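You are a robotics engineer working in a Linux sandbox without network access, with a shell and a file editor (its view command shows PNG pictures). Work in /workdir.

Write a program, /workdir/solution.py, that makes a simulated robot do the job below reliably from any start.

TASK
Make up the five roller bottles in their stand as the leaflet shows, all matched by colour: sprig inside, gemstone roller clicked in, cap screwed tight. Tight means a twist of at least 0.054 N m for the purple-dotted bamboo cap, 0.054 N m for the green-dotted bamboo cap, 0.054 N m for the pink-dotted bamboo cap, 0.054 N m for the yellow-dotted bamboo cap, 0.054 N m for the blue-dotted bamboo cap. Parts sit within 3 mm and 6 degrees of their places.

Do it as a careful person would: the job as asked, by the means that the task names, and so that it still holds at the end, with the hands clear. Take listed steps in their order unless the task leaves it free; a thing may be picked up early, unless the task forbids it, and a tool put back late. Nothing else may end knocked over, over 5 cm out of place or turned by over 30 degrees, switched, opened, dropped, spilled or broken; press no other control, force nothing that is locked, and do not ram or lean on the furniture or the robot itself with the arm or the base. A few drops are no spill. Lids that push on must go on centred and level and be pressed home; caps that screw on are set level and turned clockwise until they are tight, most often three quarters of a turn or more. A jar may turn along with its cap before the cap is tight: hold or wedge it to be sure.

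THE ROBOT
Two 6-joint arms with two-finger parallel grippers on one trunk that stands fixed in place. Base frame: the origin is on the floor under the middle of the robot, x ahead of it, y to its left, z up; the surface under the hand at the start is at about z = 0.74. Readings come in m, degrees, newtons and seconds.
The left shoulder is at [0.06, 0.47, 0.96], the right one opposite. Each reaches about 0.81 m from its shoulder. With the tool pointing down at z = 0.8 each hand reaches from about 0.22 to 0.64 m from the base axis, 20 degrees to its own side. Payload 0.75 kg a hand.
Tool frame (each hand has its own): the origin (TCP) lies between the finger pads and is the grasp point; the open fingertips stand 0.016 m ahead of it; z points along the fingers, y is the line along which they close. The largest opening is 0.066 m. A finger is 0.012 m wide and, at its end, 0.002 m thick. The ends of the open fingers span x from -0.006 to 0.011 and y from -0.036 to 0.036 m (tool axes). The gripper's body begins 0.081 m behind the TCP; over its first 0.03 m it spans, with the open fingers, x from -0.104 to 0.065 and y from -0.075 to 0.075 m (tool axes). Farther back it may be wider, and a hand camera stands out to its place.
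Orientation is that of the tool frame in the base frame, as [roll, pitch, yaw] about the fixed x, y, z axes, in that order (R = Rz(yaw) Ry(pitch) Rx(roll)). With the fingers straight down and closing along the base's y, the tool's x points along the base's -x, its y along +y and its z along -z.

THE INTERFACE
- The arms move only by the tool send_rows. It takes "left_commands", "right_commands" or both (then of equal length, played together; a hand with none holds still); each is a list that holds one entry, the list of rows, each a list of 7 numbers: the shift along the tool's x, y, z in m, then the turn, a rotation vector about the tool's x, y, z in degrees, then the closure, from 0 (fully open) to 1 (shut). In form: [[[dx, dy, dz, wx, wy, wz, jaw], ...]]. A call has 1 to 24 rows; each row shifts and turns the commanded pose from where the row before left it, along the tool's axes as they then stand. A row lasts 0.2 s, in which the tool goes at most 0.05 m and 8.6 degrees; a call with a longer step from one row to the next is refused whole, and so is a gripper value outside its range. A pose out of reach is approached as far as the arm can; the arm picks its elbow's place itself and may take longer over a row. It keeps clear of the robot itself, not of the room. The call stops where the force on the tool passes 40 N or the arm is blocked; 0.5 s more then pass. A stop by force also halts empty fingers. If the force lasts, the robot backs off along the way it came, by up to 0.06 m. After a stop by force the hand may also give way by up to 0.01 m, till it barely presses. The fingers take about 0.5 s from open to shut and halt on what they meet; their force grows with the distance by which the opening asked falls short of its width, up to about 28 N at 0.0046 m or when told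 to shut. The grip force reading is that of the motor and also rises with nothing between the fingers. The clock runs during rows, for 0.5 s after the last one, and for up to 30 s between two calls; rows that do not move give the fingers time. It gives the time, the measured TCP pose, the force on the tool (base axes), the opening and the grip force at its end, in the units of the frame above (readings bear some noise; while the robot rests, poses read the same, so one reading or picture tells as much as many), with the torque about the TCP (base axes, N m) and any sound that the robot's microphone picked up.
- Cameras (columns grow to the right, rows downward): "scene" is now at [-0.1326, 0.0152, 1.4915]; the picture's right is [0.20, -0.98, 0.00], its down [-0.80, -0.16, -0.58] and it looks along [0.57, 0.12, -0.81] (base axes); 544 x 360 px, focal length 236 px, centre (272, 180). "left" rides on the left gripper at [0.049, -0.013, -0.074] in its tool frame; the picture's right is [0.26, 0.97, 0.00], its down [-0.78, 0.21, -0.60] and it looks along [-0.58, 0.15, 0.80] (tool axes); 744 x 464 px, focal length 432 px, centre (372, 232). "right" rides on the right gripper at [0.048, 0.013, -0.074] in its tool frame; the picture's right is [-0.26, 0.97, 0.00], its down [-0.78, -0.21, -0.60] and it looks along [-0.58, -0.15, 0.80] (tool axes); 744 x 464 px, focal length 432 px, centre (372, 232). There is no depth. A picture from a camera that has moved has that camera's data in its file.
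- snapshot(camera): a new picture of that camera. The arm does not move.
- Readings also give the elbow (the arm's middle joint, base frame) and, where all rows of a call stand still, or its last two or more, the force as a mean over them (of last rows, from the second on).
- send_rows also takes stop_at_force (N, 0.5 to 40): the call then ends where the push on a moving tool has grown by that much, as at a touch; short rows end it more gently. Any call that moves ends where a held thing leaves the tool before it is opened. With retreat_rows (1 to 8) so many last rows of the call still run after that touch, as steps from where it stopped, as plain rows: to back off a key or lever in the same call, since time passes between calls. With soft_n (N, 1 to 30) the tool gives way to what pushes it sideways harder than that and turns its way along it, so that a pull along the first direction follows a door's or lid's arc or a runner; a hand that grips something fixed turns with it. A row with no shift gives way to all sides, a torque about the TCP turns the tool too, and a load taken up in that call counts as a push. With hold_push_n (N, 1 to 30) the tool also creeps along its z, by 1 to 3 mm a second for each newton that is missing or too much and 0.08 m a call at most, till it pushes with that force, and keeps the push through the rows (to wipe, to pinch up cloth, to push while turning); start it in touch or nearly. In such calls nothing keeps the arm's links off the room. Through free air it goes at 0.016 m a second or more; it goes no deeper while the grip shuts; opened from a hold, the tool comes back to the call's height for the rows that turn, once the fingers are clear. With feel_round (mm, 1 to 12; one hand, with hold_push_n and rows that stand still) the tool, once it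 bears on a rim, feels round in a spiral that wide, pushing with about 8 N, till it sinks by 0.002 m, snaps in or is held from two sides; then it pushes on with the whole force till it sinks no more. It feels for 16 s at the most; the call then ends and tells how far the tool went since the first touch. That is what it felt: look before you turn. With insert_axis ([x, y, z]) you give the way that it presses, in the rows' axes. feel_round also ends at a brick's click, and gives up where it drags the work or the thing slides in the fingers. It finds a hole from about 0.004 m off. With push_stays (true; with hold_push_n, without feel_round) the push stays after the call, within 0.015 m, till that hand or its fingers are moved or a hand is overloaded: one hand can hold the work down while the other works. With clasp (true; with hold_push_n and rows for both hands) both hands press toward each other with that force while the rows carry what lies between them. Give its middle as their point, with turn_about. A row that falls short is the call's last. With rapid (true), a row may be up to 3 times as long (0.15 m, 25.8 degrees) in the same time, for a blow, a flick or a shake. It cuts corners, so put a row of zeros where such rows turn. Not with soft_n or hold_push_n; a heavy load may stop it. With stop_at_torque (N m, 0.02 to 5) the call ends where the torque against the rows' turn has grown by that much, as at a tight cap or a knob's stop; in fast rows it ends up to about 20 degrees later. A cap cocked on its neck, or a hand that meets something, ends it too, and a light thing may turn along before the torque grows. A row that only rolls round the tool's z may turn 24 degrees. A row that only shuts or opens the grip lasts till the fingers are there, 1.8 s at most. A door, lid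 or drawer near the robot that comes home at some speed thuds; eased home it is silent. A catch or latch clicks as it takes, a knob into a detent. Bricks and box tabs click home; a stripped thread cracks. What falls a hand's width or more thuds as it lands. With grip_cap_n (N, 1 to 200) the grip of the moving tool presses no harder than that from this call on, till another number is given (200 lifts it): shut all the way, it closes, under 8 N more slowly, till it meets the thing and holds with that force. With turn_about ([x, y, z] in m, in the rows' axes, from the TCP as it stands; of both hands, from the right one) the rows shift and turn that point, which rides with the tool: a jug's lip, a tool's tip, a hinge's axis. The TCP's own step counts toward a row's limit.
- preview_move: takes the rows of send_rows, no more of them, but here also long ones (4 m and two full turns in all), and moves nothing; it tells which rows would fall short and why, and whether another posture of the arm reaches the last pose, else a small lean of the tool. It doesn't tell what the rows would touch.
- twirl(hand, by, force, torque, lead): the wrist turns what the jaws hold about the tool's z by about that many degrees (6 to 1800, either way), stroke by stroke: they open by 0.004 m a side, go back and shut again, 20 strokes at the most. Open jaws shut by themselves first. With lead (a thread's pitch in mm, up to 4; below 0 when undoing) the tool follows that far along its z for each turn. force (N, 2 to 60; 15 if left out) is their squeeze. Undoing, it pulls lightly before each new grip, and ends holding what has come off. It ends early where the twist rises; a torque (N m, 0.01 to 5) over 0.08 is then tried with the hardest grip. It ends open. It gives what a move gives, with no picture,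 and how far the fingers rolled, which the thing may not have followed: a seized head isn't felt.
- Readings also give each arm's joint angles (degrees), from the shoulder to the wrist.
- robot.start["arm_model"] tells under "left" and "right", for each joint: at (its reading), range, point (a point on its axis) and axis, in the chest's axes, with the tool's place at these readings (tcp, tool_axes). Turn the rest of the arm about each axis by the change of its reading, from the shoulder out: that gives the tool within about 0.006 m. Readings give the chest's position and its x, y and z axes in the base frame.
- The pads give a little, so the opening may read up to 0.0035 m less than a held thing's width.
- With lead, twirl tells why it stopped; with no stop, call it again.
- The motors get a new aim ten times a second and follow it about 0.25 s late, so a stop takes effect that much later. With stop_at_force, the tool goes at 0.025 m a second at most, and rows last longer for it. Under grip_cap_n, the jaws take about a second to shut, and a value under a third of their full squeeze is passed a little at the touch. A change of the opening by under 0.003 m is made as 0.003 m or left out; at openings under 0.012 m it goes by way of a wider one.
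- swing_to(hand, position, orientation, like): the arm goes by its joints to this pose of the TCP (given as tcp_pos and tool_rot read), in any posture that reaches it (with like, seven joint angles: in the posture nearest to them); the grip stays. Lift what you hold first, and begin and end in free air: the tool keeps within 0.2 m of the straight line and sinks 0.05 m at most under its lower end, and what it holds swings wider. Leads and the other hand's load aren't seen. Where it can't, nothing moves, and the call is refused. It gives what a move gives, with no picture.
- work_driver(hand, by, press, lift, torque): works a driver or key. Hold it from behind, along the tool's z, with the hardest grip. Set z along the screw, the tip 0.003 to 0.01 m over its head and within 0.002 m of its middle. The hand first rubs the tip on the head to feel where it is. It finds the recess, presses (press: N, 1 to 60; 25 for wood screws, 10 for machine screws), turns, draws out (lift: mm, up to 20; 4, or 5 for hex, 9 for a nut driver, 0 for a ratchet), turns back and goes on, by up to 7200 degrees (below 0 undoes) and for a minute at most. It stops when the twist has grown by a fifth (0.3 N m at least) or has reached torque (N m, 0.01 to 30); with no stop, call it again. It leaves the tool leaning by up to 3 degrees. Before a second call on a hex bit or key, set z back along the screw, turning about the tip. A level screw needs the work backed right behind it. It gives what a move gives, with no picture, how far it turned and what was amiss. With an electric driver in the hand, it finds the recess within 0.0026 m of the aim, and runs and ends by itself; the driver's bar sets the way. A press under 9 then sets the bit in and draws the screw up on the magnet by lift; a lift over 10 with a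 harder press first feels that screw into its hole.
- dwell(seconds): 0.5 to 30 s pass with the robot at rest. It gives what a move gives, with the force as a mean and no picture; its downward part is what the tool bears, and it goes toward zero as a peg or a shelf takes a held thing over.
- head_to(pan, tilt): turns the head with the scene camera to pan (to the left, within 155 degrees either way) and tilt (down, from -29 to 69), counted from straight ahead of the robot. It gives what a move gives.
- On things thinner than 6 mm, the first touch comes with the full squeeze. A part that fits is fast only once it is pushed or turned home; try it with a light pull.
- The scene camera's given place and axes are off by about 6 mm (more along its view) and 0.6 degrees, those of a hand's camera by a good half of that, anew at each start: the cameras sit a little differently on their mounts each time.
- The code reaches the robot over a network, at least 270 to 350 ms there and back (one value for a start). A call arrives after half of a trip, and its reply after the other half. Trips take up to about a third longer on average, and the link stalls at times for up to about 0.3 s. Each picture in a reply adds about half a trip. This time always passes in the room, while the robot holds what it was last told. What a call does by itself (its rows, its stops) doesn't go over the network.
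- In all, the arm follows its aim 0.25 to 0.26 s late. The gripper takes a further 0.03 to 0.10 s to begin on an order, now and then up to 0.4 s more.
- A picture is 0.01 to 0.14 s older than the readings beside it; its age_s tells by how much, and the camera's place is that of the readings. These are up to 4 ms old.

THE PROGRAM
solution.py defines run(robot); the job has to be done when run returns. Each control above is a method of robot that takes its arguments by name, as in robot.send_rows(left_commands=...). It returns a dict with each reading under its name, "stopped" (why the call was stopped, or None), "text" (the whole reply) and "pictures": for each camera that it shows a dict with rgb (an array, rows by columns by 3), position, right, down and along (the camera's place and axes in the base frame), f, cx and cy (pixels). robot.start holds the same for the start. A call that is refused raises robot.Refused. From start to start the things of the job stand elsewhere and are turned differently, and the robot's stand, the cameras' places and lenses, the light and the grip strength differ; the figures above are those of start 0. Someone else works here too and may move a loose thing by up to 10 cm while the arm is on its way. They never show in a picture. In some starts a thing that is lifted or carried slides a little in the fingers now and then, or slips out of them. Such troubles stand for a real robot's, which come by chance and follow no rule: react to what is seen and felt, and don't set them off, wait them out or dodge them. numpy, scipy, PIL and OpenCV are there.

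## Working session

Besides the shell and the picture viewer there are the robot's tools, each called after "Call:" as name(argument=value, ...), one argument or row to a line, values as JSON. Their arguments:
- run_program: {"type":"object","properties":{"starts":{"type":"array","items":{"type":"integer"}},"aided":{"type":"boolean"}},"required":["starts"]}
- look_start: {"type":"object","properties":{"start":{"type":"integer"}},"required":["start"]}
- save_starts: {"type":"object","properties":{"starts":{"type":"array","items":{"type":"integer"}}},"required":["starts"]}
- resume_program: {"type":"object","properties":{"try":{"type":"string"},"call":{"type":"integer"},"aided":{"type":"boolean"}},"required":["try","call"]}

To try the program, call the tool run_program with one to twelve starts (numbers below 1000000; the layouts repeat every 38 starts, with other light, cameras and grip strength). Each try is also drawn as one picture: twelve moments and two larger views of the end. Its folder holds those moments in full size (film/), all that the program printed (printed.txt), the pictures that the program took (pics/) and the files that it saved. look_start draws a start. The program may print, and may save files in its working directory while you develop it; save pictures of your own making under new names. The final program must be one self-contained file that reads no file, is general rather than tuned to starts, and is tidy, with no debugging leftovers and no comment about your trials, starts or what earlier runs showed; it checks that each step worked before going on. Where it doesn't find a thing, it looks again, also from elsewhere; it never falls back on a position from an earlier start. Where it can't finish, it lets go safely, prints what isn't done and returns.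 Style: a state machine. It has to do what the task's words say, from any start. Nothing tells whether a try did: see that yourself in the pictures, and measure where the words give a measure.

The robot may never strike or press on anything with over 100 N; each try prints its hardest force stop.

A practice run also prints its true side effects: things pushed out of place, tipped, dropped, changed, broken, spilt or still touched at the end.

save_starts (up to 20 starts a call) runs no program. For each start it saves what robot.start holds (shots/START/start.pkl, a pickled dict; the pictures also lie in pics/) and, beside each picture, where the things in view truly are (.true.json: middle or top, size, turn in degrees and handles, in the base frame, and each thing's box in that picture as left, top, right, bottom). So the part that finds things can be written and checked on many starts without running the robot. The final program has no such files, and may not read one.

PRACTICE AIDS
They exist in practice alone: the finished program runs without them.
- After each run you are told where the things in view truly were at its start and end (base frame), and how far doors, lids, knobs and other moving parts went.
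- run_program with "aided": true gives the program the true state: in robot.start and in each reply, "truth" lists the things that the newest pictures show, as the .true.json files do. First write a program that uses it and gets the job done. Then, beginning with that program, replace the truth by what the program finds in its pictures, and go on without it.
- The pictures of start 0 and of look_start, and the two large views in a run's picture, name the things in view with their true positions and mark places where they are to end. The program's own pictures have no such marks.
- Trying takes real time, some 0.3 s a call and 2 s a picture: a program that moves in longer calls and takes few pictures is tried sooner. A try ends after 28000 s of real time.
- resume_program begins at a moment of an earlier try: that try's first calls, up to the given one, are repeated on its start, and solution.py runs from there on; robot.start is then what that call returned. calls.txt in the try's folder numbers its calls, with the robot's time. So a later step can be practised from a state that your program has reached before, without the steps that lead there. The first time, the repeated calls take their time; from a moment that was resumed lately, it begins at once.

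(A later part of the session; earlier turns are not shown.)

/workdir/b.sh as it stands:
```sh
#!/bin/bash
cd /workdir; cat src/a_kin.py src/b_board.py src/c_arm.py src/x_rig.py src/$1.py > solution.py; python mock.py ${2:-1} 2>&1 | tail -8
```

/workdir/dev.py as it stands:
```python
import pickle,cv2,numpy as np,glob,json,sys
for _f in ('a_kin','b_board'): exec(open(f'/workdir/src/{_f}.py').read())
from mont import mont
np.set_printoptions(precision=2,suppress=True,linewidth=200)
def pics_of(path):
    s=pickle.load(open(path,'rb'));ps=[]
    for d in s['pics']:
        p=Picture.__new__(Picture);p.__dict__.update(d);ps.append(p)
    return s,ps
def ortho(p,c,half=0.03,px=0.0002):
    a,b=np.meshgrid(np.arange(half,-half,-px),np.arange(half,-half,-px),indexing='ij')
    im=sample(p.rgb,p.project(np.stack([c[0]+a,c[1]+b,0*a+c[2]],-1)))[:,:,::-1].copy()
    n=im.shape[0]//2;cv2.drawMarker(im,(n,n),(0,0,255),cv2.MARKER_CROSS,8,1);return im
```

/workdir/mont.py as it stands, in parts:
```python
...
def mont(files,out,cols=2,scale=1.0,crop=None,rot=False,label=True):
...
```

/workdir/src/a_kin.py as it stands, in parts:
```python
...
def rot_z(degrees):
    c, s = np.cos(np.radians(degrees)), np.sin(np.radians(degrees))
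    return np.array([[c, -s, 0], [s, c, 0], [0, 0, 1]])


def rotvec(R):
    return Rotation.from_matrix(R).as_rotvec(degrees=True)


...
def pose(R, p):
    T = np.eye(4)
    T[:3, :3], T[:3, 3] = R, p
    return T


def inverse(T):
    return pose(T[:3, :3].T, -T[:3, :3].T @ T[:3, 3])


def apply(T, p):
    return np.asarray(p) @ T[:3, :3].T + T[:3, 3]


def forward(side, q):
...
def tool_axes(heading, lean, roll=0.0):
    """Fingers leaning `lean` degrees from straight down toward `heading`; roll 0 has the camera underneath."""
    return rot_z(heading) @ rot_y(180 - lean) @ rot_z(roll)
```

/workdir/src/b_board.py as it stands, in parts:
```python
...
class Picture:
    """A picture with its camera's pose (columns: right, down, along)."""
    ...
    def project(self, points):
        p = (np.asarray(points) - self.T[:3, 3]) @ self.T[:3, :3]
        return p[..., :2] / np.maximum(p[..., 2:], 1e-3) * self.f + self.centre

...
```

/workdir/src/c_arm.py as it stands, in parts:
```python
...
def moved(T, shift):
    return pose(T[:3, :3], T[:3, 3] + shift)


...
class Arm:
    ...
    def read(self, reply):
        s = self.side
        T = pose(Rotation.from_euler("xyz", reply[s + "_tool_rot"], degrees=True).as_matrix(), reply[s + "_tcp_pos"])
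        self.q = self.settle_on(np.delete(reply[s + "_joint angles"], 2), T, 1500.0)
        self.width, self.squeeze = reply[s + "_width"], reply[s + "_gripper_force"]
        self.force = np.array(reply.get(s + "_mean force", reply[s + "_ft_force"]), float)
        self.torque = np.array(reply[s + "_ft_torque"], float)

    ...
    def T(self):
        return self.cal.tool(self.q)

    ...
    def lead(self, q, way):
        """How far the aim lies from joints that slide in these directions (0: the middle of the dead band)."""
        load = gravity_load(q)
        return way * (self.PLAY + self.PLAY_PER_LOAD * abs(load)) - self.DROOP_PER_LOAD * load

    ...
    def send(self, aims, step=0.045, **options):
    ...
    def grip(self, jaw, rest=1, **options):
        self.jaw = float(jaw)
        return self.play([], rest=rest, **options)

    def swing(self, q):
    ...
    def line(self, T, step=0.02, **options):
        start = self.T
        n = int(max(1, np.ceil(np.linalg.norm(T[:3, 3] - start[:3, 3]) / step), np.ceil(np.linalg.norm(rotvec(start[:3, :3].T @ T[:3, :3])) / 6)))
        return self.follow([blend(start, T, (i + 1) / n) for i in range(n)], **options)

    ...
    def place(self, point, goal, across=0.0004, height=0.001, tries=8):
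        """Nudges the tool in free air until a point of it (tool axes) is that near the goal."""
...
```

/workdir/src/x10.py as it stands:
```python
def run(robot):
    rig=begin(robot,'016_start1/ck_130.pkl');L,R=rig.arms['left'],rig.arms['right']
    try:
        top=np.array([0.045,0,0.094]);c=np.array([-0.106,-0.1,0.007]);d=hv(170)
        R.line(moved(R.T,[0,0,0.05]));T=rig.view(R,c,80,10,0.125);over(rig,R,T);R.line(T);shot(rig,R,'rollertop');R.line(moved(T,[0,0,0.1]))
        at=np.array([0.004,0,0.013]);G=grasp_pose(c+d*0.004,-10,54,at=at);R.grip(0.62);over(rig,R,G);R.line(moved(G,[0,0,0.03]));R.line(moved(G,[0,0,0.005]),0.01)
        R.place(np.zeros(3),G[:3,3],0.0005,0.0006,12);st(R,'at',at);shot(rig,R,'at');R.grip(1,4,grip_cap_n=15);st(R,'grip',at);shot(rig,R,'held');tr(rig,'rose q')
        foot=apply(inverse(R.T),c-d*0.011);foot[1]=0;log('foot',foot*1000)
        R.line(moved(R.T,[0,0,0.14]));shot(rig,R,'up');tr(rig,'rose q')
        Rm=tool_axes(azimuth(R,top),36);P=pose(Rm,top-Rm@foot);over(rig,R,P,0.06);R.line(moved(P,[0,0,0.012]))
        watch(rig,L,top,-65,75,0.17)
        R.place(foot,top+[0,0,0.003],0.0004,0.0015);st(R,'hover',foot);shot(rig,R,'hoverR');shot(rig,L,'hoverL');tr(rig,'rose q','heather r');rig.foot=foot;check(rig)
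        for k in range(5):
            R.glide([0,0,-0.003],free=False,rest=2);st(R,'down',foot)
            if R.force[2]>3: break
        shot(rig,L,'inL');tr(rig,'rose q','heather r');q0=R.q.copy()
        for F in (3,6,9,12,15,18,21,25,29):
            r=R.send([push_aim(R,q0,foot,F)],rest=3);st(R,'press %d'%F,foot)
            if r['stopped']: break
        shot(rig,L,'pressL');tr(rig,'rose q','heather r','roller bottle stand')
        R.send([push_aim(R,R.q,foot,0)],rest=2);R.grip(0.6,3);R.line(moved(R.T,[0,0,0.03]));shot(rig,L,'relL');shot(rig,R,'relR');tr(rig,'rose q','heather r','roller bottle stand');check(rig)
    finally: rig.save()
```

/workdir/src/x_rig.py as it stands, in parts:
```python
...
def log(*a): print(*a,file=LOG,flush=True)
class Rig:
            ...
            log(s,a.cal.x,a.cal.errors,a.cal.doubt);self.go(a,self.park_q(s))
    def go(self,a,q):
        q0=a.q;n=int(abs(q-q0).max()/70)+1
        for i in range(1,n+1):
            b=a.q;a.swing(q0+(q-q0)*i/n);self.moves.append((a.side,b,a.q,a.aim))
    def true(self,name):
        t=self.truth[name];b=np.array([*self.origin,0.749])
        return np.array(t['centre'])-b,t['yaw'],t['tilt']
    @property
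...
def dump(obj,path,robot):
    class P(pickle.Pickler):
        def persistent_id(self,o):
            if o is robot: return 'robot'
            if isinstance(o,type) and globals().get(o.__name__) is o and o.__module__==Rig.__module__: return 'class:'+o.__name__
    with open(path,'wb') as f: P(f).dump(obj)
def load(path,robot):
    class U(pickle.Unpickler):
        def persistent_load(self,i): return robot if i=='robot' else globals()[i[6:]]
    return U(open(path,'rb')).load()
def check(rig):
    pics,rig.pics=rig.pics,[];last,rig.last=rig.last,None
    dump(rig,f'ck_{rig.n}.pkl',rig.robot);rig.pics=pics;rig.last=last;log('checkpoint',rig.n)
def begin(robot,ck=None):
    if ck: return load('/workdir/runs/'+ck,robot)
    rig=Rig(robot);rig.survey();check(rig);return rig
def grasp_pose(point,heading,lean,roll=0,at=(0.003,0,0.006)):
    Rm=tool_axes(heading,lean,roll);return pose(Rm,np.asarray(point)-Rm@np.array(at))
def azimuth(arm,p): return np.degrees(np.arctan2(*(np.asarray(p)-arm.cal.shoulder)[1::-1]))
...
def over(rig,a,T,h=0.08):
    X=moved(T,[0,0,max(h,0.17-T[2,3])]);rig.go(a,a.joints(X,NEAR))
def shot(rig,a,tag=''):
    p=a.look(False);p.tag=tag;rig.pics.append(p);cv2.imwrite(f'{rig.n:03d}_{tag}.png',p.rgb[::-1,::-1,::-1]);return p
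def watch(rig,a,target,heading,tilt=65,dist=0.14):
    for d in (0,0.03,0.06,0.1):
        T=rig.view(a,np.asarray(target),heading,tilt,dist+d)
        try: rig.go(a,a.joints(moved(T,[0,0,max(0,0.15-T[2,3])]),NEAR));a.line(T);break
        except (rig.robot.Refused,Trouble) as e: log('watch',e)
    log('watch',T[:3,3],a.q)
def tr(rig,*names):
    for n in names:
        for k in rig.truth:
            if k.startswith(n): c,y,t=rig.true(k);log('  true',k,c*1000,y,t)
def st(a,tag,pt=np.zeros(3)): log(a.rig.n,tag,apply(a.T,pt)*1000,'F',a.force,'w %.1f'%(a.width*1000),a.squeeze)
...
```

```bash
cd /workdir; cat runs/017_start1/log.txt | sed 's/  */ /g'; python -c "
from mont import mont
import glob
mont(sorted(glob.glob('runs/017_start1/[0-9]*.png')),'v/m.png',5,1.0,[222,80,522,400])"
```

```text
154 at [-112.83 -99.93 78.1 ] F [-0.1 -0.6 0.8] w 24.8 0.1
156 grip [-112.62 -100.11 78.34] F [-0.06 -0.29 0.6 ] w 0.0 25.4
 true rose quartz roller ball [-106. -100. 7.] -120.0 94
foot [51.07 0. 69.4 ]
 true rose quartz roller ball [-106. -100. 7.] -120.0 94
watch [0.01 0.07 0.11] [ 47.66 24.92 104.51 36.12 20.91 -69.6 ]
166 hover [45.24 0.01 97.6 ] F [-0.1 -0.1 1.2] w 0.0 25.7
 true rose quartz roller ball [-106. -100. 7.] -120.0 94
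 true heather roller bottle [45. 0. 50.] 116.0 0
checkpoint 168
169 down [44.53 -0.77 94.1 ] F [ 0.19 -0.37 1.09] w 0.0 26.5
170 down [44.4 -0.74 89.19] F [0.1 0.08 1.07] w 0.0 25.5
171 down [44.52 -0.41 86.01] F [0.12 0.02 1.02] w 0.0 26.1
172 down [44.25 -0.93 82.9 ] F [0.01 0.09 0.88] w 0.0 25.5
173 down [43.69 -1.44 77.91] F [-0.13 0.04 1.2 ] w 0.0 26.1
 true rose quartz roller ball [-106. -100. 7.] -120.0 94
 true heather roller bottle [45. 0. 50.] 116.0 0
175 press 3 [41.85 -2.21 76.41] F [0.27 0.85 0.3 ] w 0.0 25.7
176 press 6 [40.82 -6.66 72.33] F [0.89 0.63 0.82] w 0.0 25.9
177 press 9 [39.28 -8.63 68.91] F [ 0.09 -0.35 0.99] w 0.0 25.8
178 press 12 [ 34.96 -11.43 61.77] F [-0.56 -0.18 0.81] w 0.0 25.9
179 press 15 [ 32.42 -15.04 56.72] F [-0.17 -0.15 1.07] w 0.0 25.8
180 press 18 [ 31.55 -18.41 51.34] F [-0.22 -0.1 0.83] w 0.0 25.6
181 press 21 [ 27. -24.07 43.02] F [-1.22 -0.88 0.75] w 0.0 25.9
182 press 25 [ 24.72 -27.21 37.4 ] F [-0.01 -0.13 1.09] w 0.0 25.7
183 press 29 [ 21.47 -31.27 29.46] F [-0.49 0.04 1.1 ] w 0.0 26.3
 true rose quartz roller ball [-106. -100. 7.] -120.0 94
 true heather roller bottle [45. 0. 50.] 116.0 0
 true roller bottle stand [40. 0. 14.] -90.0 0
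 true rose quartz roller ball [-106. -100. 7.] -120.0 94
 true heather roller bottle [45. 0. 50.] 116.0 0
 true roller bottle stand [40. 0. 14.] -90.0 0
checkpoint 189
```

View /workdir/v/m.png

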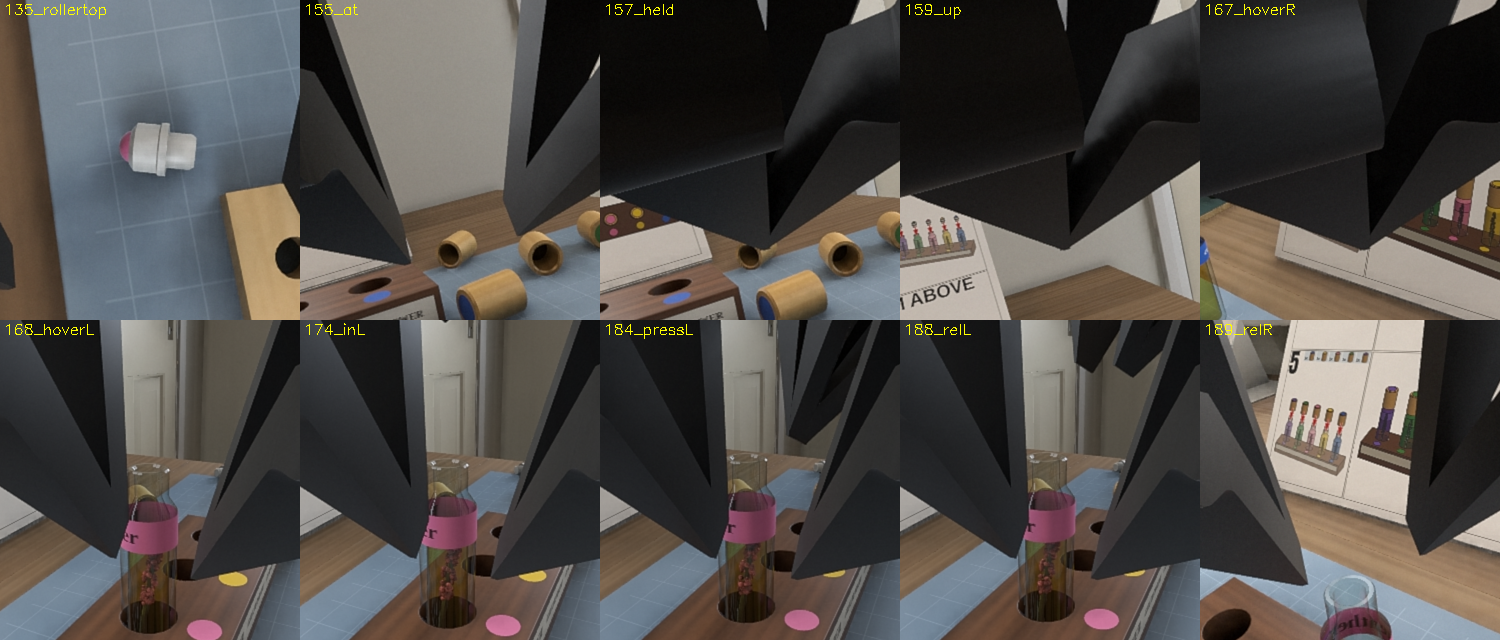

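```bash
cd /workdir; ls runs/017_start1/film; cat > t15.py <<'E'
from dev import *
s,ps=pics_of('runs/009_start1/state.pkl')
d=json.load(open('runs/009_start1/pics/004_scene.json'));d['rgb']=cv2.imread('runs/009_start1/pics/004_scene.png')[:,:,::-1]
sc=Picture(d);B=pose(np.eye(3),[0.375,-0.015,0.749]);sc.T=inverse(B)@sc.T
ims=[]
for p in [sc,ps[7],ps[17],ps[6],ps[21],ps[15]]:
    im=(255*(p.rgb/255.)**0.6).astype(np.uint8)[:,:,::-1].copy()
    for (x,z),c in (((0.16,0.83),(0,0,255)),((0.2,0.83),(0,255,0)),((0.2,0.74),(255,0,0))):
        P=np.array([[x,y,z] for y in np.arange(-0.7,0.7,0.02)])-B[:3,3]
        for u,pp in zip(p.project(P),P):
            if (pp-p.T[:3,3])@p.T[:3,2]>0.02 and abs(u).max()<2000: cv2.circle(im,tuple(u.astype(int).tolist()),1,c,-1)
    ims.append(im);print(p.T[:3,3]+B[:3,3])
mont(ims,'v/m.png',3,0.7)
E
python t15.py
```

```text
00_69s.png
01_79s.png
02_90s.png
03_101s.png
04_114s.png
05_127s.png
06_142s.png
07_158s.png
08_178s.png
09_199s.png
10_222s.png
11_236s.png
[-0.13  0.    1.5 ]
[0.39 0.17 0.99]
[ 0.39 -0.2   0.99]
[0.25 0.3  1.04]
[0.18 0.2  1.08]
[ 0.27 -0.2   1.02]
```

View /workdir/v/m.png

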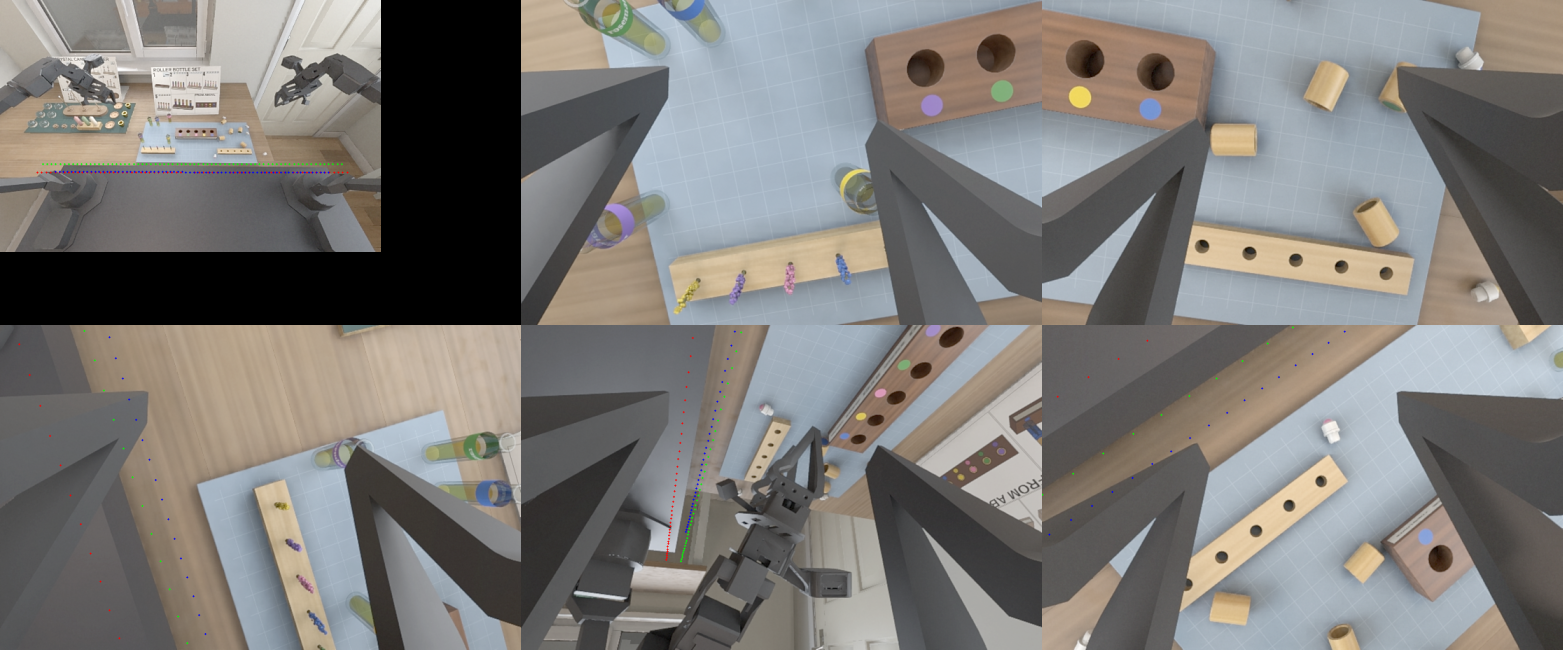

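```bash
cd /workdir; cat > src/x11.py <<'E'
def run(robot):
    rig=begin(robot,'010_start1/ck_58.pkl');L,R=rig.arms['left'],rig.arms['right'];D=[]
    rig.go(R,np.array([55,5,100,0,60,0.]));A=forward('right',R.aim)
    for lean,head,roll in [(0,60,0),(0,0,0),(0,90,0),(0,180,0),(0,-90,0),(20,0,0),(35,0,0),(45,0,0),(55,0,0),(45,45,0),(55,45,0),(55,90,0),(30,0,170),(30,0,90),(30,0,-90),(70,45,0),(80,20,0)]:
        for x in (0.22,0.25,0.28,0.32,0.36):
            T=pose(tool_axes(head,lean,roll),[x,-0.1,0.93]);M=inverse(A)@T
            rows=[[*M[:3,3],*rotvec(M[:3,:3]),0]]+[[*(T[:3,:3].T@[0,0,-0.008]),0,0,0,0]]*23
            try: r=robot.preview_move(right_commands=[[[float(v) for v in w] for w in rows]]);t=r['text']
            except robot.Refused as e: t='REF '+str(e)
            D.append((lean,head,roll,x,t))
    log(r.keys());pickle.dump(D,open('D.pkl','wb'))
E
cat src/a_kin.py src/b_board.py src/c_arm.py src/x_rig.py src/x11.py > solution.py
```

```text
(no output)
```

Call:
resume_program(
  try="runs/010_start1",
  call=58,
)

```text
start 1: the program ran to its end; ended at 97 s after 86 calls; force stops 0; side effects: none; picture: runs/018_start1/film.png
truly, at the start (base frame, m): lavender roller bottle middle [0.362, 0.292, 0.793], turned -107.0 degrees; lavender sprig middle [0.3, 0.229, 0.78], turned -90.0 degrees; rosemary roller bottle middle [0.484, 0.263, 0.793], turned -27.0 degrees; heather roller bottle middle [0.512, 0.149, 0.793], turned 118.0 degrees; heather sprig middle [0.3, 0.193, 0.78], turned -90.0 degrees; goldenrod roller bottle middle [0.354, 0.139, 0.793], turned -102.0 degrees; goldenrod sprig middle [0.3, 0.265, 0.78], turned -90.0 degrees; cornflower roller bottle middle [0.484, 0.219, 0.793], turned 97.0 degrees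; amethyst roller ball middle [0.554, -0.202, 0.747], turned -60.0 degrees; purple-dotted bamboo cap middle [0.509, -0.189, 0.76], turned 44.0 degrees; jade roller ball middle [0.423, -0.32, 0.756], turned -34.0 degrees; green-dotted bamboo cap middle [0.443, -0.28, 0.761], turned -109.0 degrees; pink-dotted bamboo cap middle [0.339, -0.28, 0.761], turned -48.0 degrees; citrine roller ball middle [0.291, -0.389, 0.747], turned -141.0 degrees; yellow-dotted bamboo cap middle [0.434, -0.223, 0.761], turned 74.0 degrees; lapis roller ball middle [0.473, -0.33, 0.756], turned -50.0 degrees
truly, at the end (base frame, m): lavender roller bottle middle [0.362, 0.292, 0.793], turned -107.0 degrees; rosemary roller bottle middle [0.484, 0.263, 0.793], turned -27.0 degrees; heather roller bottle middle [0.512, 0.149, 0.793], turned 118.0 degrees; goldenrod roller bottle middle [0.354, 0.139, 0.793], turned -102.0 degrees; cornflower roller bottle middle [0.484, 0.219, 0.793], turned 97.0 degrees; amethyst roller ball middle [0.554, -0.202, 0.747], turned -60.0 degrees; purple-dotted bamboo cap middle [0.509, -0.189, 0.76], turned 44.0 degrees; green-dotted bamboo cap middle [0.443, -0.28, 0.761], turned -109.0 degrees; pink-dotted bamboo cap middle [0.339, -0.28, 0.761], turned -48.0 degrees; yellow-dotted bamboo cap middle [0.434, -0.223, 0.761], turned 74.0 degrees; blue-dotted bamboo cap middle [0.384, -0.163, 0.761], turned -171.0 degrees; roller bottle stand middle [0.415, -0.015, 0.763], turned -90.0 degrees; blue work board middle [0.375, -0.015, 0.753], turned -90.0 degrees; candle cup middle [0.48, 0.445, 0.766], turned -90.0 degrees; drip dish middle [0.48, 0.52, 0.756], turned -90.0 degrees; cream candle middle [0.47, 0.598, 0.799], turned -90.0 degrees
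```

```bash
cd /workdir; cat runs/018_start1/log.txt; python -c "
import pickle
D=pickle.load(open('runs/018_start1/D.pkl','rb'))
print(D[4]);print(D[42])"
```

```text
dict_keys(['stopped', 'text', 'right hand would fall short', 'pictures'])
(0, 60, 0, 0.36, 'every row is in reach')
(55, 0, 0, 0.28, "right hand would fall short: row 13, 14, 15, 16, 17, 18, 19, 20, 21, 22, 23, 24 (row 13: the arm would meet the robot's body; short by 0.01 m and 0.0 degrees; no clear posture reaches the last pose from here; it does with the tool turned by [0.0, 15.0, 0.0] degrees about the base axes)")
```

```bash
cd /workdir; cat > t16.py <<'E'
from dev import *
import re
D=pickle.load(open('runs/018_start1/D.pkl','rb'))
rows={};data=[]
for lean,head,roll,x,t in D:
    m=re.search(r'row (\d+)[ ,].*?\(row \d+: ([^;]*); short by ([\d.]+)',t)
    if m:
        z=0.93-0.008*(int(m.group(1))-1);s=f'{z:.3f}'+('' if 'body' in m.group(2) else '?'+m.group(2)[:30])
        if 'body' in m.group(2) and int(m.group(1))>1: data.append((lean,head,roll,x,z+0.004))
    else: s='ok' if 'every' in t else t[:60]
    rows.setdefault((lean,head,roll),[]).append(s)
for k,v in rows.items(): print(k,v)
pickle.dump(data,open('deck.pkl','wb'))
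E
python t16.py
```

```text
(0, 60, 0) ['0.826', '0.754', 'ok', 'ok', 'ok']
(0, 0, 0) ['0.762', 'ok', 'ok', 'ok', 'ok']
(0, 90, 0) ['0.826', '0.754', 'ok', 'ok', 'ok']
(0, 180, 0) ['ok', 'ok', 'ok', 'ok', 'ok']
(0, -90, 0) ['0.826', '0.754', 'ok', 'ok', 'ok']
(20, 0, 0) ['0.786', '0.778', 'ok', 'ok', 'ok']
(35, 0, 0) ['0.810', '0.802', 'ok', 'ok', 'ok']
(45, 0, 0) ['0.818', '0.818', '0.818', '0.746', 'ok']
(55, 0, 0) ['0.834', '0.834', '0.834', '0.778', 'ok']
(45, 45, 0) ['0.834', '0.818', '0.778', 'ok', 'ok']
(55, 45, 0) ['0.834', '0.834', '0.794', "0.930?the arm can't take that pose f", "0.930?the arm can't take that pose f"]
(55, 90, 0) ['0.834', '0.802', 'ok', 'ok', 'ok']
(30, 0, 170) ['0.818', '0.802', '0.802', '0.794', 'ok']
(30, 0, 90) ['0.930?joint 6 at its end (1 is at th', '0.930?joint 6 at its end (1 is at th', '0.930?joint 6 at its end (1 is at th', '0.898?joint 6 at its end (1 is at th', '0.850?joint 6 at its end (1 is at th']
(30, 0, -90) ['0.842', '0.818', '0.802', 'ok', 'ok']
(70, 45, 0) ['0.866', '0.866', '0.818', "0.930?the arm can't take that pose f", "0.930?the arm can't take that pose f"]
(80, 20, 0) ['0.882', '0.882', '0.842', '0.842', '0.818']
```

```bash
cd /workdir; cat > src/d_shape.py <<'E'


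# ---------------------------------------------------------------- the hand's shape and what it may not touch

def along_edges(corners, spacing):
    """Points along the lines between successive corners."""
    corners = np.asarray(corners, float)
    return np.vstack([np.linspace(a, b, int(np.linalg.norm(b - a) / spacing) + 2)[:-1] for a, b in zip(corners, corners[1:])] + [corners[-1:]])


def box_skin(low, high, spacing):
    axes = [np.linspace(a, b, int((b - a) / spacing) + 2) for a, b in zip(low, high)]
    points = np.stack(np.meshgrid(*axes), -1).reshape(-1, 3)
    return points[((points == low) | (points == high)).any(1)]


FINGER = np.vstack([along_edges(edge, 5.0) for edge in (
    [(-22, 4, -72), (-31, 3, -42), (-1, 0, 16), (9, 0, 16), (17, 2, -25), (27, 3, -38), (27, 4, -52)],
    [(-25, 28, -72), (-31, 28, -42), (-27, 26, -32), (-1, 2, 16), (9, 2, 16), (17, 23, -25), (27, 28, -38), (27, 28, -52), (20, 28, -72)],
    [(4, 2, 16), (-4, 26, -32)])]) / 1000
BODY = np.vstack([box_skin(low, high, 16.0) for low, high in (
    ((-36, -77, -98), (22, 77, -72)), ((22, -77, -100), (33, 77, -95)), ((38, -24, -94), (65, 24, -70)),
    ((-34, -32, -215), (22, 32, -98)), ((-104, -40, -155), (-34, 40, -92)))]) / 1000


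def hand_points(width):
    """Points on the hand, tool axes; the fingers' come first."""
    finger = FINGER + [0, width / 2, 0]
    return np.vstack([finger, finger * [1, -1, 1], BODY])
E
cat > t17.py <<'E'
from dev import *
exec(open('src/d_shape.py').read())
data=pickle.load(open('deck.pkl','rb'));P=hand_points(0.066);print(len(FINGER),len(P))
def lim(lean,head,roll,x,X,Z):
    p=P@tool_axes(head,lean,roll).T;k=p[:,0]+x<X
    return (Z-p[k,2]).max() if k.any() else 0.7
for X in (0.18,0.19,0.2,0.21,0.22):
  for Z in(0.82,0.83,0.84):
    e=np.array([lim(*d[:4],X,Z)-d[4] for d in data])*1000;print(X,Z,np.percentile(e,[0,10,25,50,90]).round(0))
e=[(d,round((lim(*d[:4],0.2,0.83)-d[4])*1000)) for d in data];print([x for x in e if x[1]<-3])
E
python t17.py
```

```text
101 762
0.18 0.82 [-46. -14. -12.  -8.  -4.]
0.18 0.83 [-36.  -4.  -2.   2.   6.]
0.18 0.84 [-26.   6.   8.  12.  16.]
0.19 0.82 [-35. -14. -10.  -5.  24.]
0.19 0.83 [-25.  -4.  -0.   5.  34.]
0.19 0.84 [-15.   6.  10.  15.  44.]
0.2 0.82 [-25. -13.  -6.  -3.  34.]
0.2 0.83 [-15.  -3.   4.   7.  44.]
0.2 0.84 [-5.  7. 14. 17. 54.]
0.21 0.82 [-14. -11.  -5.   5.  48.]
0.21 0.83 [-4. -1.  5. 15. 58.]
0.21 0.84 [ 6.  9. 15. 25. 68.]
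0.22 0.82 [-14. -10.  -5.   7.  57.]
0.22 0.83 [-4. -0.  5. 17. 67.]
0.22 0.84 [ 6. 10. 15. 27. 77.]
[((45, 0, 0, 0.32, 0.75), -15), ((55, 0, 0, 0.32, 0.782), -15), ((80, 20, 0, 0.22, 0.886), -4), ((80, 20, 0, 0.25, 0.886), -4)]
```

```bash
cd /workdir; sed -i 's/((-34, -32, -215), (22, 32, -98))/((-34, -32, -215), (32, 32, -98))/' src/d_shape.py; sed -i 's/c+d\*0.004,-10,54/c+d*0.004,-10,28/; s/azimuth(R,top),36)/azimuth(R,top)-15,62)/; s/-65,75,0.17/-65,75,0.2/' src/x10.py; sed -i "s/rig.foot=foot;check(rig)/rig.foot=foot;check(rig);assert R.width>0.008/" src/x10.py; ./b.sh x10
```

```text
calls 56
```

Call:
resume_program(
  try="runs/016_start1",
  call=130,
  aided=true,
)

```text
start 1: the program crashed; ended at 215 s after 44 calls; force stops 0; side effects: none; picture: runs/019_start1/film.png
truly, at the start (base frame, m): lavender roller bottle middle [0.362, 0.292, 0.793], turned -107.0 degrees; lavender sprig middle [0.3, 0.229, 0.78], turned -90.0 degrees; rosemary roller bottle middle [0.484, 0.263, 0.793], turned -27.0 degrees; heather roller bottle middle [0.512, 0.149, 0.793], turned 118.0 degrees; heather sprig middle [0.3, 0.193, 0.78], turned -90.0 degrees; goldenrod roller bottle middle [0.354, 0.139, 0.793], turned -102.0 degrees; goldenrod sprig middle [0.3, 0.265, 0.78], turned -90.0 degrees; cornflower roller bottle middle [0.484, 0.219, 0.793], turned 97.0 degrees; amethyst roller ball middle [0.554, -0.202, 0.747], turned -60.0 degrees; purple-dotted bamboo cap middle [0.509, -0.189, 0.76], turned 44.0 degrees; jade roller ball middle [0.423, -0.32, 0.756], turned -34.0 degrees; green-dotted bamboo cap middle [0.443, -0.28, 0.761], turned -109.0 degrees; pink-dotted bamboo cap middle [0.339, -0.28, 0.761], turned -48.0 degrees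; citrine roller ball middle [0.291, -0.389, 0.747], turned -141.0 degrees; yellow-dotted bamboo cap middle [0.434, -0.223, 0.761], turned 74.0 degrees; lapis roller ball middle [0.473, -0.33, 0.756], turned -50.0 degrees
truly, at the end (base frame, m): lavender roller bottle middle [0.362, 0.292, 0.793], turned -107.0 degrees; rosemary roller bottle middle [0.484, 0.263, 0.793], turned -27.0 degrees; heather roller bottle middle [0.42, -0.015, 0.799], turned 116.0 degrees; heather sprig middle [0.42, -0.014, 0.79], turned -58.0 degrees; cornflower roller bottle middle [0.484, 0.219, 0.793], turned 97.0 degrees; purple-dotted bamboo cap middle [0.509, -0.189, 0.76], turned 44.0 degrees; rose quartz roller ball middle [0.269, -0.115, 0.756], turned -120.0 degrees; pink-dotted bamboo cap middle [0.339, -0.28, 0.761], turned -48.0 degrees; lapis roller ball middle [0.473, -0.33, 0.756], turned -50.0 degrees; roller bottle stand middle [0.415, -0.015, 0.763], turned -90.0 degrees; blue work board middle [0.375, -0.015, 0.753], turned -90.0 degrees; roller bottle leaflet middle [0.681, 0.046, 0.873], turned -88.0 degrees; candle cup middle [0.48, 0.445, 0.766], turned -90.0 degrees; candle cup middle [0.56, 0.445, 0.766], turned -90.0 degrees
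Traceback (most recent call last):
  File "solution.py", line 630, in run
    R.place(foot,top+[0,0,0.003],0.0004,0.0015);st(R,'hover',foot);shot(rig,R,'hoverR');shot(rig,L,'hoverL');tr(rig,'rose q','heather r');rig.foot=foot;check(rig);assert R.width>0.008
                                                                                                                                                                          ^^^^^^^^^^^^^
AssertionError
```

```bash
cd /workdir; cat runs/019_start1/log.txt | sed 's/  */ /g'; python -c "
from mont import mont
import glob
mont(sorted(glob.glob('runs/019_start1/[0-9]*.png'))[1:],'v/m.png',5,1.2,[242,100,502,380])"
```

```text
153 at [-113.36 -100.02 33.49] F [ 0.3 -0.6 0.8] w 24.8 0.0
155 grip [-112.86 -99.32 33.72] F [ 0.09 -0.25 0.83] w 0.0 26.0
 true rose quartz roller ball [-106. -100. 7.] -120.0 94
foot [ 0.81 0. 44.99]
 true rose quartz roller ball [-106. -100. 7.] -120.0 94
watch [-0. 0.1 0.12] [ 46.34 20.02 111.29 41.91 19.82 -76.4 ]
172 hover [46.23 -1.01 95.45] F [-0.6 -1.1 1.4] w 0.0 25.9
 true rose quartz roller ball [-106. -100. 7.] -120.0 94
 true heather roller bottle [45. 0. 50.] 116.0 0
checkpoint 174
```

View /workdir/v/m.png

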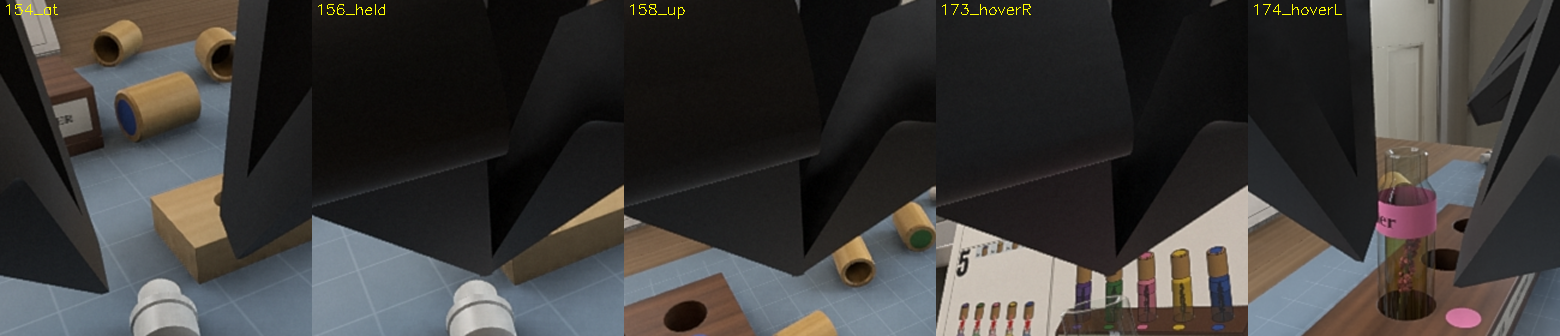

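```bash
cd /workdir; cat >> src/x_rig.py <<'E'
def pick(rig,a,G,jaw,cap=15,tol=0.0006):
    a.grip(jaw);over(rig,a,G);a.line(moved(G,[0,0,0.03]));a.line(moved(G,[0,0,0.005]),0.01)
    a.place(np.zeros(3),G[:3,3],0.0005,tol,12);log('pick miss',(a.T[:3,3]-G[:3,3])*1000,'q',a.q);assert np.linalg.norm(a.T[:3,3]-G[:3,3])<0.004 or 'mk' in os.getcwd()
    a.grip(1,4,grip_cap_n=cap);st(a,'grip')
import os
E
python - <<'E'
s=open('/workdir/src/x10.py').read()
a=s.index("        R.line(moved(R.T,[0,0,0.05]));T=rig.view");b=s.index("        foot=apply")
s=s[:a]+'''        R.line(moved(R.T,[0,0,0.05]));at=np.array([0.004,0,0.012])
        pick(rig,R,grasp_pose(c+d*0.004,-10,0,at=at),0.62);H=R.T;shot(rig,R,'held0');R.line(moved(R.T,[0,0,0.06]))
        c2=np.array([-0.03,-0.05,0.007]);M=pose(rot_z(90),c2-rot_z(90)@c);X=M@H;R.line(moved(X,[0,0,0.05]));R.line(moved(X,[0,0,0.006]));R.place(np.zeros(3),X[:3,3]+[0,0,0.0005],0.001,0.0007)
        M=R.T@inverse(H);c=apply(M,c);d=M[:3,:3]@d;log('put',c*1000,d);R.grip(0.62,3);R.line(moved(R.T,[0,0,0.03]));shot(rig,R,'put');tr(rig,'rose q');c[2]=0.007;R.line(moved(R.T,[0,0,0.08]))
        at=np.array([0.004,0,0.013]);pick(rig,R,grasp_pose(c+d*0.004,np.degrees(np.arctan2(-d[1],-d[0])),52,at=at),0.62);shot(rig,R,'held');tr(rig,'rose q')
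'''+s[b:]
s=s.replace("azimuth(R,top)-15,62)","azimuth(R,top),38)")
open('/workdir/src/x10.py','w').write(s)
E
./b.sh x10
```

```text
calls 82
```

Call:
resume_program(
  try="runs/016_start1",
  call=130,
  aided=true,
)

```text
start 1: the program crashed; ended at 220 s after 45 calls; force stops 0; side effects: rb ball2 is still touched; picture: runs/020_start1/film.png
truly, at the start (base frame, m): lavender roller bottle middle [0.362, 0.292, 0.793], turned -107.0 degrees; lavender sprig middle [0.3, 0.229, 0.78], turned -90.0 degrees; rosemary roller bottle middle [0.484, 0.263, 0.793], turned -27.0 degrees; heather roller bottle middle [0.512, 0.149, 0.793], turned 118.0 degrees; heather sprig middle [0.3, 0.193, 0.78], turned -90.0 degrees; goldenrod roller bottle middle [0.354, 0.139, 0.793], turned -102.0 degrees; goldenrod sprig middle [0.3, 0.265, 0.78], turned -90.0 degrees; cornflower roller bottle middle [0.484, 0.219, 0.793], turned 97.0 degrees; amethyst roller ball middle [0.554, -0.202, 0.747], turned -60.0 degrees; purple-dotted bamboo cap middle [0.509, -0.189, 0.76], turned 44.0 degrees; jade roller ball middle [0.423, -0.32, 0.756], turned -34.0 degrees; green-dotted bamboo cap middle [0.443, -0.28, 0.761], turned -109.0 degrees; pink-dotted bamboo cap middle [0.339, -0.28, 0.761], turned -48.0 degrees; citrine roller ball middle [0.291, -0.389, 0.747], turned -141.0 degrees; yellow-dotted bamboo cap middle [0.434, -0.223, 0.761], turned 74.0 degrees; lapis roller ball middle [0.473, -0.33, 0.756], turned -50.0 degrees
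truly, at the end (base frame, m): lavender roller bottle middle [0.362, 0.292, 0.793], turned -107.0 degrees; lavender sprig middle [0.3, 0.229, 0.78], turned -90.0 degrees; rosemary roller bottle middle [0.484, 0.263, 0.793], turned -27.0 degrees; rosemary sprig middle [0.3, 0.121, 0.78], turned -90.0 degrees; heather roller bottle middle [0.42, -0.015, 0.799], turned 116.0 degrees; heather sprig middle [0.42, -0.014, 0.79], turned -58.0 degrees; goldenrod roller bottle middle [0.354, 0.139, 0.793], turned -102.0 degrees; goldenrod sprig middle [0.3, 0.265, 0.78], turned -90.0 degrees; cornflower roller bottle middle [0.484, 0.219, 0.793], turned 97.0 degrees; cornflower sprig middle [0.3, 0.157, 0.78], turned -90.0 degrees; amethyst roller ball middle [0.554, -0.202, 0.747], turned -60.0 degrees; purple-dotted bamboo cap middle [0.51, -0.189, 0.76], turned 40.0 degrees; jade roller ball middle [0.423, -0.32, 0.756], turned -34.0 degrees; green-dotted bamboo cap middle [0.443, -0.28, 0.761], turned -109.0 degrees; rose quartz roller ball middle [0.345, -0.064, 0.895], turned -27.0 degrees; pink-dotted bamboo cap middle [0.339, -0.28, 0.761], turned -48.0 degrees
Traceback (most recent call last):
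  File "solution.py", line 635, in run
    Rm=tool_axes(azimuth(R,top),38);P=pose(Rm,top-Rm@foot);over(rig,R,P,0.06);R.line(moved(P,[0,0,0.012]))
                                                           ~~~~^^^^^^^^^^^^^^
  File "solution.py", line 598, in over
    X=moved(T,[0,0,max(h,0.17-T[2,3])]);rig.go(a,a.joints(X,NEAR))
                                        ~~~~~~^^^^^^^^^^^^^^^^^^^^
  File "solution.py", line 566, in go
    b=a.q;a.swing(q0+(q-q0)*i/n);self.moves.append((a.side,b,a.q,a.aim))
          ~~~~~~~^^^^^^^^^^^^^^^
  File "solution.py", line 450, in swing
    reply = self.rig.call("swing_to", hand=self.side, position=[float(v) for v in T[:3, 3]], like=[float(v) for v in np.insert(aim, 2, 0)],
  File "solution.py", line 529, in call
    r=getattr(self.robot,name)(**k);self.n+=1;self.take(r);self.last=r
Refused: it found no way there; nothing moved
```

```bash
cd /workdir; cat runs/020_start1/log.txt | sed 's/  */ /g'; python -c "
from mont import mont
import glob
mont(sorted(glob.glob('runs/020_start1/[0-9]*.png')),'v/m.png',5,1.2,[242,100,502,380])"
```

```text
pick miss [-0.6 -0.57 -0.53] q [ 59.6 30.65 106.18 2.3 41.95 68.21]
149 grip [-106.91 -100.62 17.99] F [ 0.23 0.85 -0.29] w 13.6 13.2
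put [-29.65 -49.48 7.28] [-0.17 -0.99 0. ]
 true rose quartz roller ball [-29. -50. 7.] -22.0 94
pick miss [ 0.14 -0.17 0.44] q [ 43.07 36.04 120.18 -53.79 -36.83 23.71]
171 grip [-32.3 -60.93 19.72] F [ 1.51 1.22 -0.98] w 13.3 13.8
 true rose quartz roller ball [-30. -49. 8.] -26.0 94
foot [-4.06 0. 25.73]
 true rose quartz roller ball [-30. -49. 146.] -26.0 94
```

View /workdir/v/m.png

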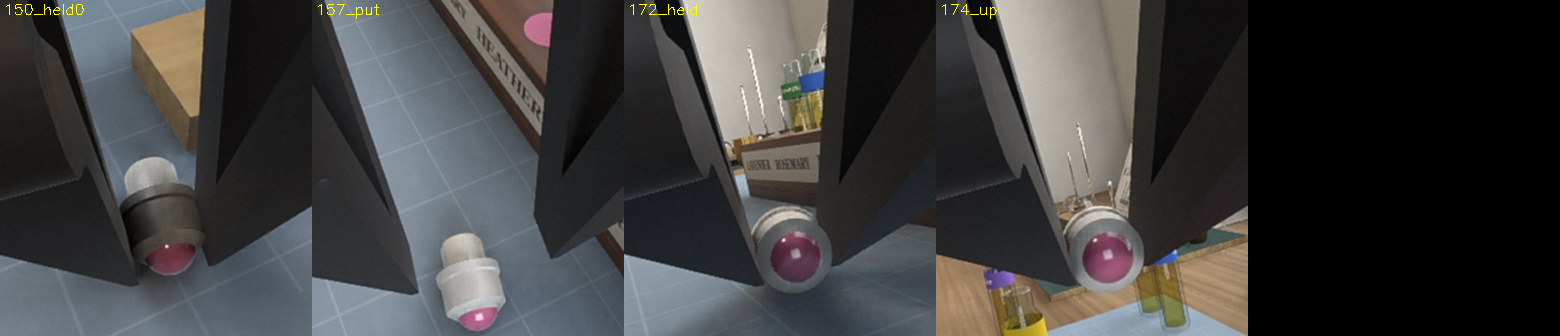

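```bash
cd /workdir; python - <<'E'
s=open('src/x_rig.py').read()
a=s.index("    def go(self");b=s.index("    def true(")
s=s[:a]+'''    def go(self,a,q):
        q0=a.q
        try: a.swing(q)
        except self.robot.Refused as e:
            log('swing refused',q0,q,e);n=int(abs(q-q0).max()/6)+1;lead=a.lead(q,np.sign(q-q0))
            a.send([q0+(q-q0)*i/n+lead for i in range(1,n+1)]);log('  by rows',a.q)
'''+s[b:]
open('src/x_rig.py','w').write(s)
s=open('src/x10.py').read()
s=s.replace("Rm=tool_axes(azimuth(R,top),38);","Rm=tool_axes(azimuth(R,top)-22,38,180);").replace("tr(rig,'rose q')\n        Rm","tr(rig,'rose q');check(rig)\n        Rm")
s=s.replace("watch(rig,L,top,-65,75,0.2)","log(R.q);watch(rig,L,top,-55,75,0.22)")
open('src/x10.py','w').write(s)
E
./b.sh x10; grep -B1 watch /tmp/mk/log.txt
```

```text
calls 79
[  57.26   29.57   90.79  -34.12   27.15 -127.55]
watch [-0.03  0.11  0.12] [ 52.03  15.25 117.55  10.54  12.   -33.22]
```

Call:
resume_program(
  try="runs/016_start1",
  call=130,
  aided=true,
)

```text
start 1: the program ran to its end; ended at 261 s after 73 calls; force stops 0; side effects: none; picture: runs/021_start1/film.png
truly, at the start (base frame, m): lavender roller bottle middle [0.362, 0.292, 0.793], turned -107.0 degrees; lavender sprig middle [0.3, 0.229, 0.78], turned -90.0 degrees; rosemary roller bottle middle [0.484, 0.263, 0.793], turned -27.0 degrees; heather roller bottle middle [0.512, 0.149, 0.793], turned 118.0 degrees; heather sprig middle [0.3, 0.193, 0.78], turned -90.0 degrees; goldenrod roller bottle middle [0.354, 0.139, 0.793], turned -102.0 degrees; goldenrod sprig middle [0.3, 0.265, 0.78], turned -90.0 degrees; cornflower roller bottle middle [0.484, 0.219, 0.793], turned 97.0 degrees; amethyst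 roller ball middle [0.554, -0.202, 0.747], turned -60.0 degrees; purple-dotted bamboo cap middle [0.509, -0.189, 0.76], turned 44.0 degrees; jade roller ball middle [0.423, -0.32, 0.756], turned -34.0 degrees; green-dotted bamboo cap middle [0.443, -0.28, 0.761], turned -109.0 degrees; pink-dotted bamboo cap middle [0.339, -0.28, 0.761], turned -48.0 degrees; citrine roller ball middle [0.291, -0.389, 0.747], turned -141.0 degrees; yellow-dotted bamboo cap middle [0.434, -0.223, 0.761], turned 74.0 degrees; lapis roller ball middle [0.473, -0.33, 0.756], turned -50.0 degrees
truly, at the end (base frame, m): lavender roller bottle middle [0.362, 0.292, 0.793], turned -107.0 degrees; heather roller bottle middle [0.42, -0.015, 0.799], turned 114.0 degrees; heather sprig middle [0.42, -0.013, 0.79], turned -62.0 degrees; goldenrod roller bottle middle [0.354, 0.139, 0.793], turned -102.0 degrees; purple-dotted bamboo cap middle [0.51, -0.189, 0.76], turned 40.0 degrees; green-dotted bamboo cap middle [0.443, -0.28, 0.761], turned -109.0 degrees; rose quartz roller ball middle [0.42, -0.015, 0.846], turned -167.0 degrees; pink-dotted bamboo cap middle [0.339, -0.28, 0.761], turned -48.0 degrees; yellow-dotted bamboo cap middle [0.434, -0.223, 0.761], turned 74.0 degrees; blue-dotted bamboo cap middle [0.384, -0.163, 0.761], turned -171.0 degrees; roller bottle stand middle [0.415, -0.015, 0.763], turned -90.0 degrees; blue work board middle [0.375, -0.015, 0.753], turned -90.0 degrees; roller bottle leaflet middle [0.681, 0.046, 0.873], turned -88.0 degrees
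```

```bash
cd /workdir; cat runs/021_start1/log.txt | sed 's/  */ /g' | tail -n +4; python -c "
from mont import mont
import glob
mont(sorted(glob.glob('runs/021_start1/[0-9]*.png'))[4:],'v/m.png',6,1.1,[252,100,492,380])"
```

```text
 true rose quartz roller ball [-32. -49. 7.] -39.0 94
pick miss [ 0.3 0.71 -0.64] q [ 43.34 36. 120.23 -53.29 -36.21 23.93]
171 grip [-31.82 -60.94 17.77] F [ 0.49 -0.06 -0.74] w 13.6 12.7
 true rose quartz roller ball [-30. -49. 8.] -25.0 94
foot [-5.3 0. 23.61]
 true rose quartz roller ball [-30. -48. 147.] -25.0 94
checkpoint 174
swing refused [ 43.25 13.48 119.72 -91.37 -29.64 67.42] [ 57.77 24.85 89.39 -28.53 33. -133.85] it found no way there; nothing moved
 by rows [ 57.64 24.76 89.58 -28.7 32.99 -133.42]
[ 57.85 28.87 93.01 -36.09 26.91 -124.61]
watch [-0.03 0.11 0.12] [ 52.01 15.4 117.47 10.63 12.44 -33.88]
182 hover [45.07 0.18 96.59] F [ 0. -0.1 1.5] w 13.3 11.7
 true rose quartz roller ball [ 44. 0. 106.] -166.0 5
 true heather roller bottle [45. 0. 50.] 116.0 0
checkpoint 184
185 down [44.83 0.49 91.42] F [0.29 0.27 1.28] w 13.3 12.4
186 down [45.42 1.54 88.81] F [0.16 0.17 3.41] w 13.3 12.4
 true rose quartz roller ball [45. 1. 98.] -166.0 3
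 true heather roller bottle [45. 0. 50.] 115.0 1
188 press 3 [44.92 1.53 88.55] F [ 0. -1.43 5.62] w 13.3 16.3
189 press 6 [44.76 1.17 88.22] F [-0.24 -0.56 7.14] w 13.3 16.8
190 press 9 [45.23 0.77 88.18] F [0.28 0.41 8.36] w 13.3 16.3
191 TEXT heard: snap
191 press 12 [44.21 -0.27 86.75] F [ 0.01 -0.06 12.43] w 13.3 16.5
192 press 15 [44.12 -0.04 86.65] F [-0.18 -0.52 15.42] w 13.3 16.4
193 press 18 [43.86 -0.21 86.24] F [ 0.41 0.38 16.9 ] w 13.3 15.6
194 press 21 [43.59 -0.58 85.58] F [ 0.68 1.22 22.46] w 13.3 16.4
195 press 25 [43.46 -0.55 85.33] F [ 1.34 1.37 27.64] w 13.3 16.0
196 press 29 [42.86 -0.96 85.37] F [ 1.31 1.9 31.31] w 13.3 17.0
 true rose quartz roller ball [42. -2. 97.] -166.0 2
 true heather roller bottle [44. -1. 50.] 115.0 2
 true roller bottle stand [40. 0. 14.] -90.0 0
 true rose quartz roller ball [45. 0. 97.] -167.0 0
 true heather roller bottle [45. 0. 50.] 114.0 0
 true roller bottle stand [40. 0. 14.] -90.0 0
checkpoint 202
```

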